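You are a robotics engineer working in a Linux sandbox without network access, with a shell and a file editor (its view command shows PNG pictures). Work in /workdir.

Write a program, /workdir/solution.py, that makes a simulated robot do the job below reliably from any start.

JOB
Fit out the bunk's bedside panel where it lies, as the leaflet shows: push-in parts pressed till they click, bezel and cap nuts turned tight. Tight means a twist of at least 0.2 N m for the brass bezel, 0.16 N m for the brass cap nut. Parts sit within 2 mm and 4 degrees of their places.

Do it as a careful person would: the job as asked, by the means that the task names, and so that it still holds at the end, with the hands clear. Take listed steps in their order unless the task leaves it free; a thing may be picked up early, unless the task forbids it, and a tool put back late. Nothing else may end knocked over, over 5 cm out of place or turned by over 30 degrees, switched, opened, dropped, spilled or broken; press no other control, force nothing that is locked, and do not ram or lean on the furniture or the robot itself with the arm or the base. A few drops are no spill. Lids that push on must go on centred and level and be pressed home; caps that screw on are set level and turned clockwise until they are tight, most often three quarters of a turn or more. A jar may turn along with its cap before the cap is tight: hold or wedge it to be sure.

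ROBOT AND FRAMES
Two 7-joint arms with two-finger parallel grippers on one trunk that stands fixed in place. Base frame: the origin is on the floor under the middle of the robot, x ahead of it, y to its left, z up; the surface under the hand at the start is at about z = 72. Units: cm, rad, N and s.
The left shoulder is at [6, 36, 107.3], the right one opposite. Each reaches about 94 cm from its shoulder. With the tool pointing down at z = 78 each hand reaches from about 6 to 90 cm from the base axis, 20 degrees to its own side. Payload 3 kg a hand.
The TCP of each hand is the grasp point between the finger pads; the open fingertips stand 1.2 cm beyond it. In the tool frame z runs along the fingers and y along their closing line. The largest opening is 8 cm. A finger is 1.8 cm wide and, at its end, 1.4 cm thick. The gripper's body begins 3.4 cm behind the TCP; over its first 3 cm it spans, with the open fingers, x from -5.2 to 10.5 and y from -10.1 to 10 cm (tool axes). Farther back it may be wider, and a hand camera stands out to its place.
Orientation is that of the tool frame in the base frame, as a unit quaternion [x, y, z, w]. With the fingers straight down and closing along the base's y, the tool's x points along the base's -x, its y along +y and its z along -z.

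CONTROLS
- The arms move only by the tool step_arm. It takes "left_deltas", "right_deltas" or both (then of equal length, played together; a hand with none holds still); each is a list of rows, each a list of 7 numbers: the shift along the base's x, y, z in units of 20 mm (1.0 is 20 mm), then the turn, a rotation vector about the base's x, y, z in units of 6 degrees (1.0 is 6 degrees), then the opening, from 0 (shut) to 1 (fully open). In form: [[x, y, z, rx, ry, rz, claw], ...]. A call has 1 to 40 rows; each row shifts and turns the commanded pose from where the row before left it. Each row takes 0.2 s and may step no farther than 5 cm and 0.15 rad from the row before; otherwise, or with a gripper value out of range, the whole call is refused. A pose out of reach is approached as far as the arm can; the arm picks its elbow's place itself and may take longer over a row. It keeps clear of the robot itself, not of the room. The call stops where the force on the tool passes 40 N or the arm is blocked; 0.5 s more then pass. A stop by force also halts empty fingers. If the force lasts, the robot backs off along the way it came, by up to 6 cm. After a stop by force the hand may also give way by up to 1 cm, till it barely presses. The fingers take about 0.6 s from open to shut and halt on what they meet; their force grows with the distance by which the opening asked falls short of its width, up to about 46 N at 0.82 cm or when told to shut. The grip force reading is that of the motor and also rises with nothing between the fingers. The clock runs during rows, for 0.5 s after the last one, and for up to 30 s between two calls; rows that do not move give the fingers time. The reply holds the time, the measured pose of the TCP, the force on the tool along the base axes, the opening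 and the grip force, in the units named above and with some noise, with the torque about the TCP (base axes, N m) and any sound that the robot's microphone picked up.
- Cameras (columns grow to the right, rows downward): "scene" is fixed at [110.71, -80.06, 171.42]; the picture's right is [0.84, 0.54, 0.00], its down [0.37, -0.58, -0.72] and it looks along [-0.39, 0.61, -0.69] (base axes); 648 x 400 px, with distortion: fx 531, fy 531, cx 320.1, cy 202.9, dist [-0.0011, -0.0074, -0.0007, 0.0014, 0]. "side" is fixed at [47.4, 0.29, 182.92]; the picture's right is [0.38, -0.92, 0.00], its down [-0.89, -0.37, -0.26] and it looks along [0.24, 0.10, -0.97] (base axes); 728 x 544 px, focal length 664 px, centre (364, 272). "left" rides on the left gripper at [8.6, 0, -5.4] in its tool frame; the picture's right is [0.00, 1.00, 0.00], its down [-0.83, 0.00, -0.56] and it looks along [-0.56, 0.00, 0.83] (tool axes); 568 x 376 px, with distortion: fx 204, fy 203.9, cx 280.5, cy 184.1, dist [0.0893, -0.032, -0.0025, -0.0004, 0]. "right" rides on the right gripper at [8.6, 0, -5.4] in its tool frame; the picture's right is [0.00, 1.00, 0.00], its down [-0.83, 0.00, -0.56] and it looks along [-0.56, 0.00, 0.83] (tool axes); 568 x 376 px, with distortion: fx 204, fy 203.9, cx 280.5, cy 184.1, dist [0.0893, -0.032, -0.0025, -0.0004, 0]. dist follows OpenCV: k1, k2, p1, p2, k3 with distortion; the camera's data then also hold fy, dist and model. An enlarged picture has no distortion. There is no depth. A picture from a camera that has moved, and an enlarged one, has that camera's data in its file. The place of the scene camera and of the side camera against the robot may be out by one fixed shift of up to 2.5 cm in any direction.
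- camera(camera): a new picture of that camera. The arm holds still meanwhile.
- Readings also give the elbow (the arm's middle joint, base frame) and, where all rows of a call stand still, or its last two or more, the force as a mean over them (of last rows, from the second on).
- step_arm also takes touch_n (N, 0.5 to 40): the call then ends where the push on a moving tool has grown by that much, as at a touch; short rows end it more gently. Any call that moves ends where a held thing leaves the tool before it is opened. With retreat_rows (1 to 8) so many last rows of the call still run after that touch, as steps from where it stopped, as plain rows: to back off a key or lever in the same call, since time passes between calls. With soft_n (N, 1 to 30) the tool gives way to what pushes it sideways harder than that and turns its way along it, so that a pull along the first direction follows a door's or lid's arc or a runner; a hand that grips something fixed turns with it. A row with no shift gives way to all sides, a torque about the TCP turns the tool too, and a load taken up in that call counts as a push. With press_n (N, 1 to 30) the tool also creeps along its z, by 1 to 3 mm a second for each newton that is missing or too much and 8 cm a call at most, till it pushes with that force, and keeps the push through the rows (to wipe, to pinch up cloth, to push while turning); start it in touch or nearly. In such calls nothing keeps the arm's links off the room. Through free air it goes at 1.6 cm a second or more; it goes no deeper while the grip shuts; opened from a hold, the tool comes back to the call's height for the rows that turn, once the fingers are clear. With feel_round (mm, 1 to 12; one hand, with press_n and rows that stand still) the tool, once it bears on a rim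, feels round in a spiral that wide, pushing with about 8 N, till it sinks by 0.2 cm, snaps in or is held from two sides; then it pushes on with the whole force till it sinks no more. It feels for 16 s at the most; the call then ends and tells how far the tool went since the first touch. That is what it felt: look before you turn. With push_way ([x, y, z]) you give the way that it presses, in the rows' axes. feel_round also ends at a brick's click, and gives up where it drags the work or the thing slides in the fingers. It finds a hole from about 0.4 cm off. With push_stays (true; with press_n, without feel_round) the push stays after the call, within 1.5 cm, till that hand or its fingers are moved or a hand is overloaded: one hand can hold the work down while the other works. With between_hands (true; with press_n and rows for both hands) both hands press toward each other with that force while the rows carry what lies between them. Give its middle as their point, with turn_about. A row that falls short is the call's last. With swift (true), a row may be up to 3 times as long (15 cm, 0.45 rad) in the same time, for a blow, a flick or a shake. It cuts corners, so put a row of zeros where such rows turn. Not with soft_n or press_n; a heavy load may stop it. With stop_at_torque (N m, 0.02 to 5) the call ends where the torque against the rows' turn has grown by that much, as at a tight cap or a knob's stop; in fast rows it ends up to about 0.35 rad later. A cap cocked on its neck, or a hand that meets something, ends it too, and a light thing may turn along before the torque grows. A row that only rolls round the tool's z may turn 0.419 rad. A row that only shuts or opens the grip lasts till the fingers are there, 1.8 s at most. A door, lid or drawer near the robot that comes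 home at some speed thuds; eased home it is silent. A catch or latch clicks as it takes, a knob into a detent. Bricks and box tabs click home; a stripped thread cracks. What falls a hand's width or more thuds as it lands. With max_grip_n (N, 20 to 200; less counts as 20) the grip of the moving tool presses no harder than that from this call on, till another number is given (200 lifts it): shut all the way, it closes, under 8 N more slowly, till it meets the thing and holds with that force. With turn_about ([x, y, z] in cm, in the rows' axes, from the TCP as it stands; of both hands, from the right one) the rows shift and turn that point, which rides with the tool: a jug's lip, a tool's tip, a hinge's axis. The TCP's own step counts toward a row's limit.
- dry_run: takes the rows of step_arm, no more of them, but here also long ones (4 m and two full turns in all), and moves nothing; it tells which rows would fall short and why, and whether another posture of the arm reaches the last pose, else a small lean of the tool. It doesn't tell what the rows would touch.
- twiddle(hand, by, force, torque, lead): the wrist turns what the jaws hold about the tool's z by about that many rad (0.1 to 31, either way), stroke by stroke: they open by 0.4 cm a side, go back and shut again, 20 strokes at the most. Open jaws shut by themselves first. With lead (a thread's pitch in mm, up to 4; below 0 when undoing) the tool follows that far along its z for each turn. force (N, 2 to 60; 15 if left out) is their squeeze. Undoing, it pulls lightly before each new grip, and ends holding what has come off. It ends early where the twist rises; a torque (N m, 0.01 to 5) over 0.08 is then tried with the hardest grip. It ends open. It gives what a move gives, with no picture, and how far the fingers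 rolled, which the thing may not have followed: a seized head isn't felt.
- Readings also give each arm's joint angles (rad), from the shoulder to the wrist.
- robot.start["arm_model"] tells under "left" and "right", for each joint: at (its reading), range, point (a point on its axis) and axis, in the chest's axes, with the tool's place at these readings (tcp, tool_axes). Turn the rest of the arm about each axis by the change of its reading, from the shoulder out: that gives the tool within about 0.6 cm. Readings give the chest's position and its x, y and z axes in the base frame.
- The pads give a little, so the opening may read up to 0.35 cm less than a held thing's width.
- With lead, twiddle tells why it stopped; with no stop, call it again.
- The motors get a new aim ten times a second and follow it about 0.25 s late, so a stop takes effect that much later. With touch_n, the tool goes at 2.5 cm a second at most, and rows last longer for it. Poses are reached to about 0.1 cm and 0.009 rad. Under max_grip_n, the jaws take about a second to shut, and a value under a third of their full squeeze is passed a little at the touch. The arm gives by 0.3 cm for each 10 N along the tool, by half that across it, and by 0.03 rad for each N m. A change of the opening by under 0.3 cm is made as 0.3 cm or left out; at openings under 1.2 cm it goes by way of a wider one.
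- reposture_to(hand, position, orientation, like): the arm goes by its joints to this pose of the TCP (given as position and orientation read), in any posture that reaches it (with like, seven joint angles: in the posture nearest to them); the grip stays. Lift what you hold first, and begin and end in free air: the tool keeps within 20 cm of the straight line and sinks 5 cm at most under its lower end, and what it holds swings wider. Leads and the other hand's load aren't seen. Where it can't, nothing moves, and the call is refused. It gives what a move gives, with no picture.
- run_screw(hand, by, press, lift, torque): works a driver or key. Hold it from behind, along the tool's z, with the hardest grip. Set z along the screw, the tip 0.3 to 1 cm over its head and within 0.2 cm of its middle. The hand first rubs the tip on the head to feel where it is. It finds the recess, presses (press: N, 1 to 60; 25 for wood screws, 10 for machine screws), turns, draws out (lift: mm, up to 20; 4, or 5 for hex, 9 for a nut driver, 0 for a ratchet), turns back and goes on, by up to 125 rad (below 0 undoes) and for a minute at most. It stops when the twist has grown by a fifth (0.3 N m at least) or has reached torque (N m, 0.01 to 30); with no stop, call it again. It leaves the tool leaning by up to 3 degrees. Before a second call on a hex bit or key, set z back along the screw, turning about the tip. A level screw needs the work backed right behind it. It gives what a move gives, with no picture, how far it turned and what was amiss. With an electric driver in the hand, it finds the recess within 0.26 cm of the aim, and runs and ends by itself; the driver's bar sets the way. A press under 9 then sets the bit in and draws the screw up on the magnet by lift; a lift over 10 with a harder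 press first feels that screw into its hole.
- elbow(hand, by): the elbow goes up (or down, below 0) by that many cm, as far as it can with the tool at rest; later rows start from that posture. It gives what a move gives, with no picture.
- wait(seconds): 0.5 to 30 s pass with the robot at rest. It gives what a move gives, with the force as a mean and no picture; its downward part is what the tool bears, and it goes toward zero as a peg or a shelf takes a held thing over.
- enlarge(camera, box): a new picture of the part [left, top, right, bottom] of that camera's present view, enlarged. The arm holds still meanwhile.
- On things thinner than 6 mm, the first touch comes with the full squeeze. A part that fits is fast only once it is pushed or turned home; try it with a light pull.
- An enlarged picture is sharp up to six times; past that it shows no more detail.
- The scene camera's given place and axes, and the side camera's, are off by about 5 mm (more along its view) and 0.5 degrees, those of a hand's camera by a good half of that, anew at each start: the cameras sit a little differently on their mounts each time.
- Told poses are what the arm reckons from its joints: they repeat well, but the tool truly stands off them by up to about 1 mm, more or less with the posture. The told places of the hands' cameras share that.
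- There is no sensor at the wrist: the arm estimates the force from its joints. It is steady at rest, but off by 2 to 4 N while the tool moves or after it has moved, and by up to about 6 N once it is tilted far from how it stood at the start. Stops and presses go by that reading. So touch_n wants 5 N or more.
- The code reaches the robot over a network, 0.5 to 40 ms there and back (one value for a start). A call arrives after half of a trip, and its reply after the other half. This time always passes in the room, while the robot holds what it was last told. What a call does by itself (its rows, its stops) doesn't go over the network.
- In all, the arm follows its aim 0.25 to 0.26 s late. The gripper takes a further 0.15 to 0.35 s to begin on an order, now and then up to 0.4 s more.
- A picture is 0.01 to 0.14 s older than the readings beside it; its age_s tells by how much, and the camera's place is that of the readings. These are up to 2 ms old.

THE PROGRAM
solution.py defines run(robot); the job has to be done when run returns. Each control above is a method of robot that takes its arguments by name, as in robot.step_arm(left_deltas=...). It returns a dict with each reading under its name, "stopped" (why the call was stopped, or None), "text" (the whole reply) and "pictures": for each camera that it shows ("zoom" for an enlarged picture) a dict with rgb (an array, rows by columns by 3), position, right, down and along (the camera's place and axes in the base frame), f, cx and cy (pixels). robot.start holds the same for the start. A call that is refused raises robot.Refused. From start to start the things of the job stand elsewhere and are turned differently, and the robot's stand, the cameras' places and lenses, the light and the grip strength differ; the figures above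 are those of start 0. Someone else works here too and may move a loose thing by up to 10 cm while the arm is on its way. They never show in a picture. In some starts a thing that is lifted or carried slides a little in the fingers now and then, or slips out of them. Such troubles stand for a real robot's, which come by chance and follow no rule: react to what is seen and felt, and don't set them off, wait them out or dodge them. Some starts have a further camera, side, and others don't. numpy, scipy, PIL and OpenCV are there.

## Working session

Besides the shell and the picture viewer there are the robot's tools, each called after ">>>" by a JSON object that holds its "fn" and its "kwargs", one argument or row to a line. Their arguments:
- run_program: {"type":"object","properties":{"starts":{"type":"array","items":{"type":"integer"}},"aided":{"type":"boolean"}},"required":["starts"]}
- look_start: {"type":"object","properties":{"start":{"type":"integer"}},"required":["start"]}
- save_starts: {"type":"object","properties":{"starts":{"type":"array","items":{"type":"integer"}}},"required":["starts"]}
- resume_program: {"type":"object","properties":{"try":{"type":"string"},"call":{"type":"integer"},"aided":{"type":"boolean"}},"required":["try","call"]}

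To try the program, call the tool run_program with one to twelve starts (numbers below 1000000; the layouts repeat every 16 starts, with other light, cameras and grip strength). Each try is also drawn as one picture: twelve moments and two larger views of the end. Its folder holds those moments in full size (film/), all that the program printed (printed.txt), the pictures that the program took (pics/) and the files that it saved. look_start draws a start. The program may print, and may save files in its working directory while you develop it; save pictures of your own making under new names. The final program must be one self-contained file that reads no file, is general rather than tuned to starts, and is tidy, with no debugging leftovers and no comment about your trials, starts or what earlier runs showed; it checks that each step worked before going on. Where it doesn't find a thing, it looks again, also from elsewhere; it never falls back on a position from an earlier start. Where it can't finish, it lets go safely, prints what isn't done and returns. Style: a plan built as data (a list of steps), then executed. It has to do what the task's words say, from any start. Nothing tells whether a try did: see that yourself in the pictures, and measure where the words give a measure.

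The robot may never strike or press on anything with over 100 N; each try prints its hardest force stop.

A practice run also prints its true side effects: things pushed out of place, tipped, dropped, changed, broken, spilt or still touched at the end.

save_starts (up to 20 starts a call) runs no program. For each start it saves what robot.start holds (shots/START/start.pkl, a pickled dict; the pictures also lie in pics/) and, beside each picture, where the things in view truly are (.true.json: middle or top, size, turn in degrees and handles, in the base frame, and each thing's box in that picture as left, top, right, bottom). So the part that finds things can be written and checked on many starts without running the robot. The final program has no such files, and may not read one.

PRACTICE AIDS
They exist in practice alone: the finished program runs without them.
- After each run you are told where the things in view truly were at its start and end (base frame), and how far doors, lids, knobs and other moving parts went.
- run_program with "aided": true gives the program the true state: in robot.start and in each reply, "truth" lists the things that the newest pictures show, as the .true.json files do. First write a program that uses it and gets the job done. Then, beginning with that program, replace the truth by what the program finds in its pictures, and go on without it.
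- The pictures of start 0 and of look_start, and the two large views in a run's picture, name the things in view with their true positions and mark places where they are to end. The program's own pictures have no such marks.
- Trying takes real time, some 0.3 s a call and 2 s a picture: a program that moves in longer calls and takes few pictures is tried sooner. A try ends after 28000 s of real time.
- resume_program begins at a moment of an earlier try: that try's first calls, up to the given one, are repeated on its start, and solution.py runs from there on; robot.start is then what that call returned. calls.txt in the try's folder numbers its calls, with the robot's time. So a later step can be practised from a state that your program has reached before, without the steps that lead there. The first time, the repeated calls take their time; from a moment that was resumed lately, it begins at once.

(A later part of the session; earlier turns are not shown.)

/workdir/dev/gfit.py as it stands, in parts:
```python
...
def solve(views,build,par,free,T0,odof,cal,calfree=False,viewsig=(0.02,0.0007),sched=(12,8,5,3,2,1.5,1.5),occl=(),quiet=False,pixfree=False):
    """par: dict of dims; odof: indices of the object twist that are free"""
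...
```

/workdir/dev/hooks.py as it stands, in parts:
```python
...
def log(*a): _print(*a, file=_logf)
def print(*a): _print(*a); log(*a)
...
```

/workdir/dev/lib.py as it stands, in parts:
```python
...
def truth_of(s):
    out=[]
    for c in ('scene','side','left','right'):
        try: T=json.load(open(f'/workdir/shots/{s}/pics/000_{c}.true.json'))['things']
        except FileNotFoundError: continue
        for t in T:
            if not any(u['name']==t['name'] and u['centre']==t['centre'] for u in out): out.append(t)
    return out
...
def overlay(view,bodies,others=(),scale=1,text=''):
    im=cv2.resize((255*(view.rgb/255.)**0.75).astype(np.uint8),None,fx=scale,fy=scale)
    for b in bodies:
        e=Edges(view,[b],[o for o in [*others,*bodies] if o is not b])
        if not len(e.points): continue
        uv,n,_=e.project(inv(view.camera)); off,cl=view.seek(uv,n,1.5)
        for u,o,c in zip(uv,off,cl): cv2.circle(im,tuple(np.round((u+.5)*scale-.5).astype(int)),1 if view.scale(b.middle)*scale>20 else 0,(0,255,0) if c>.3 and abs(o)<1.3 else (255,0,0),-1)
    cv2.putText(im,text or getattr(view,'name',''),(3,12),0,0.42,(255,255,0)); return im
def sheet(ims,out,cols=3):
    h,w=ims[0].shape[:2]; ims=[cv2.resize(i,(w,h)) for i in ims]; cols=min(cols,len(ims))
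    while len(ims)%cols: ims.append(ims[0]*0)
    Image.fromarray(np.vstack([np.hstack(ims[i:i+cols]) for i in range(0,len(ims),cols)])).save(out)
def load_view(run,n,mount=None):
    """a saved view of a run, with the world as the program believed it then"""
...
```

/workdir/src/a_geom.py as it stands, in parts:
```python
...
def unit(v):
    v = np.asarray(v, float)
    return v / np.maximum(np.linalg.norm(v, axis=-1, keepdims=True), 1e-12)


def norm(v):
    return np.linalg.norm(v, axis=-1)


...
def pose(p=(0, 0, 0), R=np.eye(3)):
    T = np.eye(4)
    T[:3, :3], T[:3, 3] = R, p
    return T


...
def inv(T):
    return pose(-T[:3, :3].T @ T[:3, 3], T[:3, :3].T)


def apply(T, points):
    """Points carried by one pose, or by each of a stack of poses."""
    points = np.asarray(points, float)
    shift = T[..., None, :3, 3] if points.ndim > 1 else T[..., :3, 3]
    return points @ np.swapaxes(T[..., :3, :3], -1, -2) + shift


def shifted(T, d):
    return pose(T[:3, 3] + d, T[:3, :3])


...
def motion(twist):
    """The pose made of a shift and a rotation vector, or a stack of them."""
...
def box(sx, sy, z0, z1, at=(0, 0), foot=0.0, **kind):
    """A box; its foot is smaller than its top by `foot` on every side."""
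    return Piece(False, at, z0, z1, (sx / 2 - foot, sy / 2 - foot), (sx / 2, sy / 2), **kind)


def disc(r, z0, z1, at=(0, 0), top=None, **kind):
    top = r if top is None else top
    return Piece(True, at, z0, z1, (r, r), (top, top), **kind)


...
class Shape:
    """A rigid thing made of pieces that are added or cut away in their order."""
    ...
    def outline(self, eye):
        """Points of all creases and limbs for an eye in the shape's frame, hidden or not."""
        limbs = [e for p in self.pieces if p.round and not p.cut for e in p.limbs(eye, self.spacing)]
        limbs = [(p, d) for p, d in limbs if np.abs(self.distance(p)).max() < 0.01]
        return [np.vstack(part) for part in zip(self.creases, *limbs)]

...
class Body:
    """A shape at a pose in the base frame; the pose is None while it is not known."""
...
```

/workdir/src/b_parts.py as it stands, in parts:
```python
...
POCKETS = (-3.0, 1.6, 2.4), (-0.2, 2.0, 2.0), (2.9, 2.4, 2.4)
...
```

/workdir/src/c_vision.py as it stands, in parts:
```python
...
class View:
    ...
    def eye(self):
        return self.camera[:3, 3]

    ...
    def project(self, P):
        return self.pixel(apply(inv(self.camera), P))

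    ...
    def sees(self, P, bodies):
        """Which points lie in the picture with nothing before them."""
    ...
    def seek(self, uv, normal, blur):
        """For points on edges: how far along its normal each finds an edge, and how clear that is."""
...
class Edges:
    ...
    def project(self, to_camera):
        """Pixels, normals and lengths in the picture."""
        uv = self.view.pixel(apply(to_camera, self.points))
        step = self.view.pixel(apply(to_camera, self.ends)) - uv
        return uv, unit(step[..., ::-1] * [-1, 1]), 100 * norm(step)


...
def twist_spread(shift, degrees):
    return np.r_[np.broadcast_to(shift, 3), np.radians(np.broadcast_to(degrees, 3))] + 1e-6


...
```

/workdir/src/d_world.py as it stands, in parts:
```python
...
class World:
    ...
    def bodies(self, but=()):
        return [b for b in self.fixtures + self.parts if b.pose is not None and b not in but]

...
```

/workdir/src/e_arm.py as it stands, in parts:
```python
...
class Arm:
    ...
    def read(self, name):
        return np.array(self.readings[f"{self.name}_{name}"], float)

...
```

View /tmp/a.png

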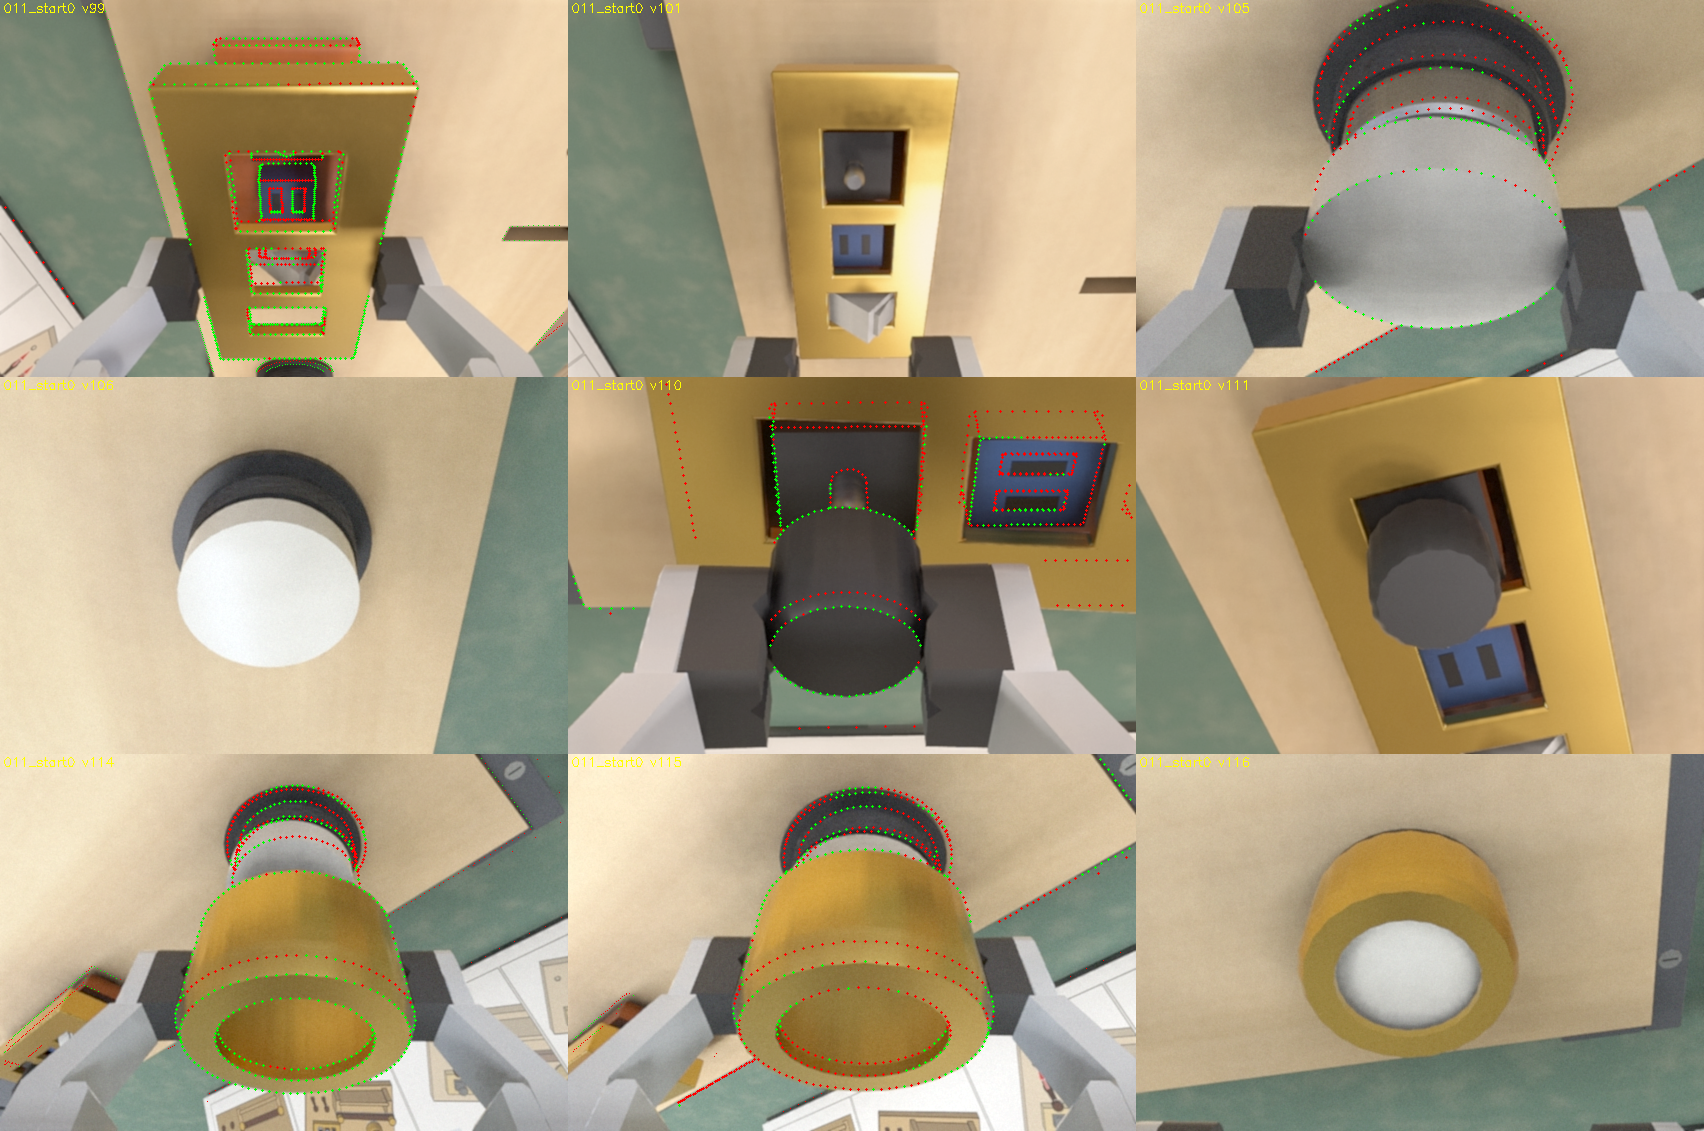

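```bash
cd /workdir/dev && cat > dimfit.py <<'E'
"""fit dimensions of a part to the saved views in which it was fitted"""
from lib import *
import re
def collect(name, runs):
    out=[]
    for run in runs:
        for f in sorted(glob.glob(f'/workdir/runs/{run}*/log.txt')):
            for m in re.finditer(r"fit \['%s'\] views\[(\d+)\] shift\[(.*?)\] turn\[(.*?)\]"%name, open(f).read()):
                v,w=load_view(f.split('/')[-2],int(m.group(1)))
                ps=[p for p in w.parts if p.name==name and p.pose is not None]
                if not ps or any(o[0].name==v.name for o in out): continue
                p=min(ps,key=lambda p:norm(v.project(p.middle)-v.size/2))
                tw=np.r_[np.fromstring(m.group(2),sep=' '),np.radians(np.fromstring(m.group(3),sep=' '))]
                held=p is v.held
                T=p.pose if held else shifted(p.pose,tw[:3]*[1,1,0])
                out.append((v,T,w.bodies([p]),held))
    return out
def dimfit(items,build,par,free,sched=(8,5,3,2,2,1.5,1.5,1.5),show=None,quiet=False):
    par=dict(par); Ts=[T.copy() for _,T,_,_ in items]; tws=np.zeros((len(items),6)); nf=len(free); p0=dict(par)
    for blur in sched:
        sh=build(**par); sh2=[build(**{**par,k:par[k]+1e-4}) for k in free]
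        H=np.eye(nf)/0.2**2; b=np.array([(p0[k]-par[k])/0.2**2 for k in free]); per=[]
        for i,(v,T0,others,held) in enumerate(items):
            fr=pose(apply(T0,sh.middle)); mv=lambda t:fr@motion(t)@inv(fr)@T0
            T=mv(tws[i]); eye=apply(inv(T),v.eye); P,D=sh.outline(eye); W=apply(T,P)
            seen=v.sees(W,[Body('',sh,'',T),*others]); uv=v.project(W); st=v.project(W+0.01*sh.spacing*D@T[:3,:3].T)-uv
            n=unit(st[:,::-1]*[-1,1]); px=100*norm(st); off,cl=v.seek(uv,n,blur)
            w=seen*cl*np.minimum(px/(3*blur),1)/(1+(off/(0.7*blur))**2)**2/blur**2
            Jp=np.array([((v.project(apply(mv(tws[i]+1e-4*e),P))-uv)*n).sum(1)/1e-4 for e in np.eye(6)])
            Jd=np.zeros((nf,len(P)))
            for j,s2 in enumerate(sh2):
                P2=s2.outline(eye)[0]
                if len(P2)==len(P) and np.abs(P2-P).max()<0.01: Jd[j]=((v.project(apply(T,P2))-uv)*n).sum(1)/1e-4
            sg=twist_spread(0.15,1.0) if held else twist_spread((0.3,0.3,0.07),(0.15,0.15,2))
            A=Jp*w@Jp.T+np.diag(sg**-2); B=Jp*w@Jd.T; c=Jp@(w*off)-tws[i]/sg**2; Ai=np.linalg.inv(A)
            H+=Jd*w@Jd.T-B.T@Ai@B; b+=Jd@(w*off)-B.T@Ai@c; per.append((Ai,B,c,mv))
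        d=np.linalg.solve(H,b)
        for j,k in enumerate(free): par[k]+=d[j]
        for i,(Ai,B,c,mv) in enumerate(per): tws[i]+=Ai@(c-B@d)
    C=np.sqrt(np.diag(np.linalg.inv(H)))
    print(' '.join(f'{k}={par[k]:.3f}'+(f'({C[j]:.2f})' if C[j]>0.008 else '') for j,k in enumerate(free)), '| views',len(items),'dz',np.round([t[2] for t,it in zip(tws,items) if not it[3]],2))
    sh=build(**par); ims=[]
    for i,(v,T0,others,held) in enumerate(items):
        fr=pose(apply(T0,sh.middle)); ims.append(overlay(v,[Body('',sh,'',fr@motion(tws[i])@inv(fr)@T0)],others))
    return ims
E
cat > d1.py <<'E'
from dimfit import *
for t in truth_of(0): print(t['name'],t['size'],end='; ')
print()
R=['009','010','011']; ims=[]
ins=lambda sx,sy,top,c,f,*more: Shape(box(sx,sy,0,c,foot=f),box(sx,sy,c,top),*more,spacing=0.1)
it=collect('rocker insert',R)
a=dimfit(it,lambda top,c,f,a,b,h:ins(1.6,2.4,top,c,f,box(a,b,top,h)),dict(top=2.85,c=.12,f=.1,a=1.2,b=1.8,h=2.95),['top','c','f','a','b','h']); ims+=[a[1],a[3],a[6]]
it=collect('charging insert',R)
a=dimfit(it,lambda top,c,f,a,b,y:ins(2,2,top,c,f,*[box(a,b,top-.03,top,(0,s*y),cut=True) for s in (-1,1)]),dict(top=2.9,c=.12,f=.12,a=.9,b=.33,y=.4),['top','c','f','a','b','y']); ims+=[a[1],a[4],a[6]]
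it=collect('dimmer insert',R)
a=dimfit(it,lambda top,c,f,r,h,t,r2:ins(2.4,2.4,top,c,f,disc(r,top,t),disc(r,t,h,top=r2)),dict(top=2.9,c=.12,f=.12,r=.3,h=3.9,t=3.8,r2=.22),['top','c','f','r','h','t','r2']); ims+=[a[1],a[4],a[7]]
sheet(ims,'/tmp/a.png',3)
E
python d1.py
```

```text
opal lens [4.6, 4.6, 1.3]; ledge board [19.3, 1.0, 5.0]; book bar [22.4, 1.8, 1.0]; light can [5.7, 5.7, 3.8]; lamp module [4.0, 4.0, 2.8]; brass bezel [5.8, 5.8, 3.0]; mounting frame [10.6, 4.4, 3.4]; rocker insert [1.6, 2.4, 2.9]; charging insert [2.0, 2.0, 2.9]; dimmer insert [2.4, 2.4, 3.9]; switch cover [11.6, 5.2, 1.2]; dimmer knob [2.2, 2.2, 1.6]; left ledge bracket [1.8, 6.5, 8.4]; brass cap nut [2.5, 2.5, 1.8]; right ledge bracket [1.8, 6.5, 8.4]; brass cap nut [2.5, 2.5, 1.8]; 
top=2.904 c=0.120 f=0.124 a=1.211 b=1.813 h=3.003 | views 9 dz [ 0.06 -0.01  0.03 -0.01  0.08 -0.06]
top=2.909 c=0.124 f=0.103 a=0.931(0.01) b=0.325 y=0.401 | views 7 dz [ 0.01 -0.06  0.01  0.01]
top=2.809(0.01) c=0.104(0.03) f=0.124(0.05) r=0.304 h=3.831(0.01) t=3.739(0.01) r2=0.223 | views 10 dz [-0.14  0.   -0.13 -0.12 -0.13  0.03]
```

View /tmp/a.png

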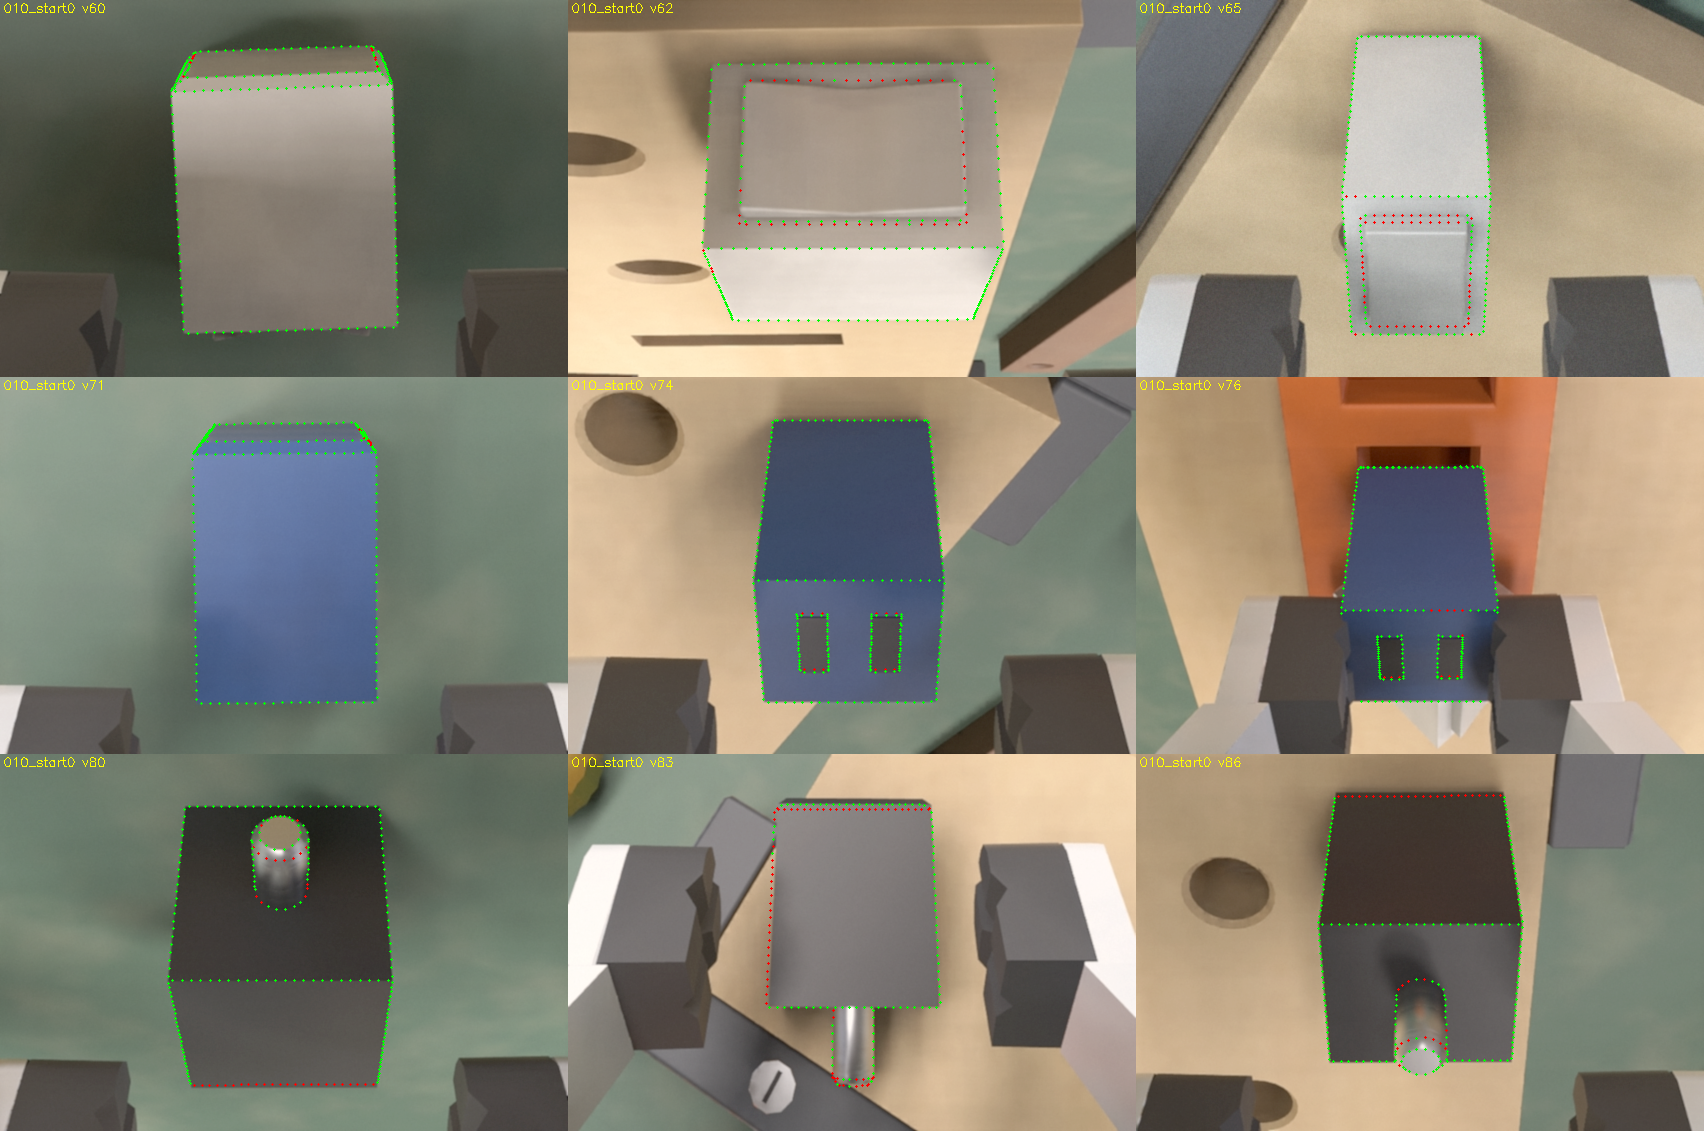

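```bash
cd /workdir/dev && cat > d1.py <<'E'
from dimfit import *
R=['009','010','011']; ims=[]
ins=lambda sx,sy,top,c,f,*more: Shape(box(sx,sy,0,c,foot=f),box(sx,sy,c,top),*more,spacing=0.1)
it=collect('dimmer insert',R)
a=dimfit(it,lambda s,top,r,h,t,r2:ins(s,s,top,.12,.12,disc(r,top,t),disc(r,t,h,top=r2)),dict(s=2.36,top=2.9,r=.3,h=3.9,t=3.8,r2=.22),['s','top','r','h','t','r2'],sched=(4,3,2,2,1.5,1.5)); ims+=[a[4]]
it=collect('opal lens',R)
a=dimfit(it,lambda r,z0,h:Shape(disc(r,z0,h)),dict(r=2.29,z0=0,h=1.11),['r','z0','h']); ims+=[a[1]]
it=collect('light can',R)
a=dimfit(it,lambda r,c,f,z1,z2,r2,h,ri,zi:Shape(disc(r-f,0,c,top=r),disc(r,c,z1),disc(2.85,z1,z2),disc(r2,z2,h),disc(ri,zi,h,cut=True)),dict(r=2.3,c=.12,f=.12,z1=2.4,z2=2.7,r2=2.33,h=3.8,ri=2.05,zi=2.0),['r','z1','z2','r2','h','ri','zi']); ims+=[a[1],a[3]]
it=collect('lamp module',R)
a=dimfit(it,lambda c,f,z1,h,r1,r2,r3:Shape(disc(2-f,0,c,top=2),disc(2.0,c,z1),disc(2.0,z1,h,top=r1),disc(r2,h-.03,h,cut=True),disc(r3,h-.06,h-.03,cut=True)),dict(c=.12,f=.12,z1=2.65,h=2.8,r1=1.88,r2=1.61,r3=.69),['c','f','z1','h','r1','r2','r3']); ims+=[a[1],a[3]]
it=collect('dimmer knob',R)
a=dimfit(it,lambda r,z0,z1,h,r1:Shape(disc(r,z0,z1),disc(r,z1,h,top=r1),spacing=.1),dict(r=1.1,z0=0,z1=1.45,h=1.58,r1=.99),['r','z0','z1','h','r1']); ims+=[a[1]]
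it=collect('brass bezel',R)
a=dimfit(it,lambda r,z0,z1,h,r1,ri,zl:Shape(disc(r,z0,z1),disc(r,z1,h,top=r1),disc(2.45,z0,zl,cut=True),disc(ri,zl,h,cut=True)),dict(r=2.9,z0=0,z1=2.65,h=2.97,r1=2.71,ri=1.9,zl=2.67),['r','z0','z1','h','r1','ri','zl']); ims+=[a[1]]
it=collect('switch cover',R)
def cover(z0,h,d,room,x0,x1,x2):
    return Shape(box(11.6,5.2,z0,h),box(10.75,4.55,z0,h-d,cut=True),*[box(a+room,b+room,h-d,h,(x,0),cut=True) for x,(_,a,b) in zip((x0,x1,x2),POCKETS)])
a=dimfit(it,cover,dict(z0=0,h=1.15,d=.36,room=.2,x0=-3,x1=-.2,x2=2.9),['z0','h','d','room','x0','x1','x2']); ims+=[a[1]]
it=collect('mounting frame',R)
def frame(z1,h,d,room,x0,x1,x2,a,b,c):
    return Shape(box(a,b,0,c,foot=c),box(a,b,c,z1),box(10.6,4.4,z1,h),*[box(p+room,q+room,h-d,h,(x,0),cut=True) for x,(_,p,q) in zip((x0,x1,x2),POCKETS)])
a=dimfit(it,frame,dict(z1=2.65,h=3.4,d=2.0,room=.05,x0=-3,x1=-.2,x2=2.9,a=9.3,b=3.5,c=.18),['z1','h','d','room','x0','x1','x2','a','b','c']); ims+=[a[0],a[1],a[3]]
sheet(ims,'/tmp/a.png',3)
E
python d1.py
```

```text
s=2.359 top=2.899 r=0.300 h=3.900(0.01) t=3.817(0.01) r2=0.219 | views 10 dz [ 0.03  0.1  -0.07 -0.08 -0.    0.08]
r=2.296(0.02) z0=-0.007(0.08) h=1.107(0.08) | views 4 dz [0.   0.01]
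r=2.296 z1=2.392(0.02) z2=2.699(0.02) r2=2.304 h=3.811(0.02) ri=2.124 zi=1.909(0.03) | views 4 dz [-0.    0.08]
c=0.099(0.04) f=0.135(0.06) z1=2.690(0.04) h=2.832(0.04) r1=1.878 r2=1.598 r3=0.675 | views 4 dz [ 0.05 -0.03]
r=1.112(0.01) z0=0.038(0.08) z1=1.388(0.07) h=1.575(0.07) r1=0.983 | views 4 dz [0.   0.01]
r=2.892(0.01) z0=0.090(0.06) z1=2.672(0.05) h=3.022(0.05) r1=2.693(0.01) ri=1.885(0.01) zl=2.756(0.05) | views 4 dz [0.04 0.  ]
z0=-0.036(0.04) h=1.151(0.04) d=0.279 room=0.163 x0=-3.024(0.01) x1=-0.206(0.01) x2=2.910 | views 4 dz [-0.01  0.03]
z1=2.636(0.04) h=3.381(0.04) d=2.021(0.02) room=0.056 x0=-3.024(0.01) x1=-0.216(0.01) x2=2.889 a=9.291(0.06) b=3.526(0.02) c=0.121(0.07) | views 4 dz [-0.02  0.02]
```

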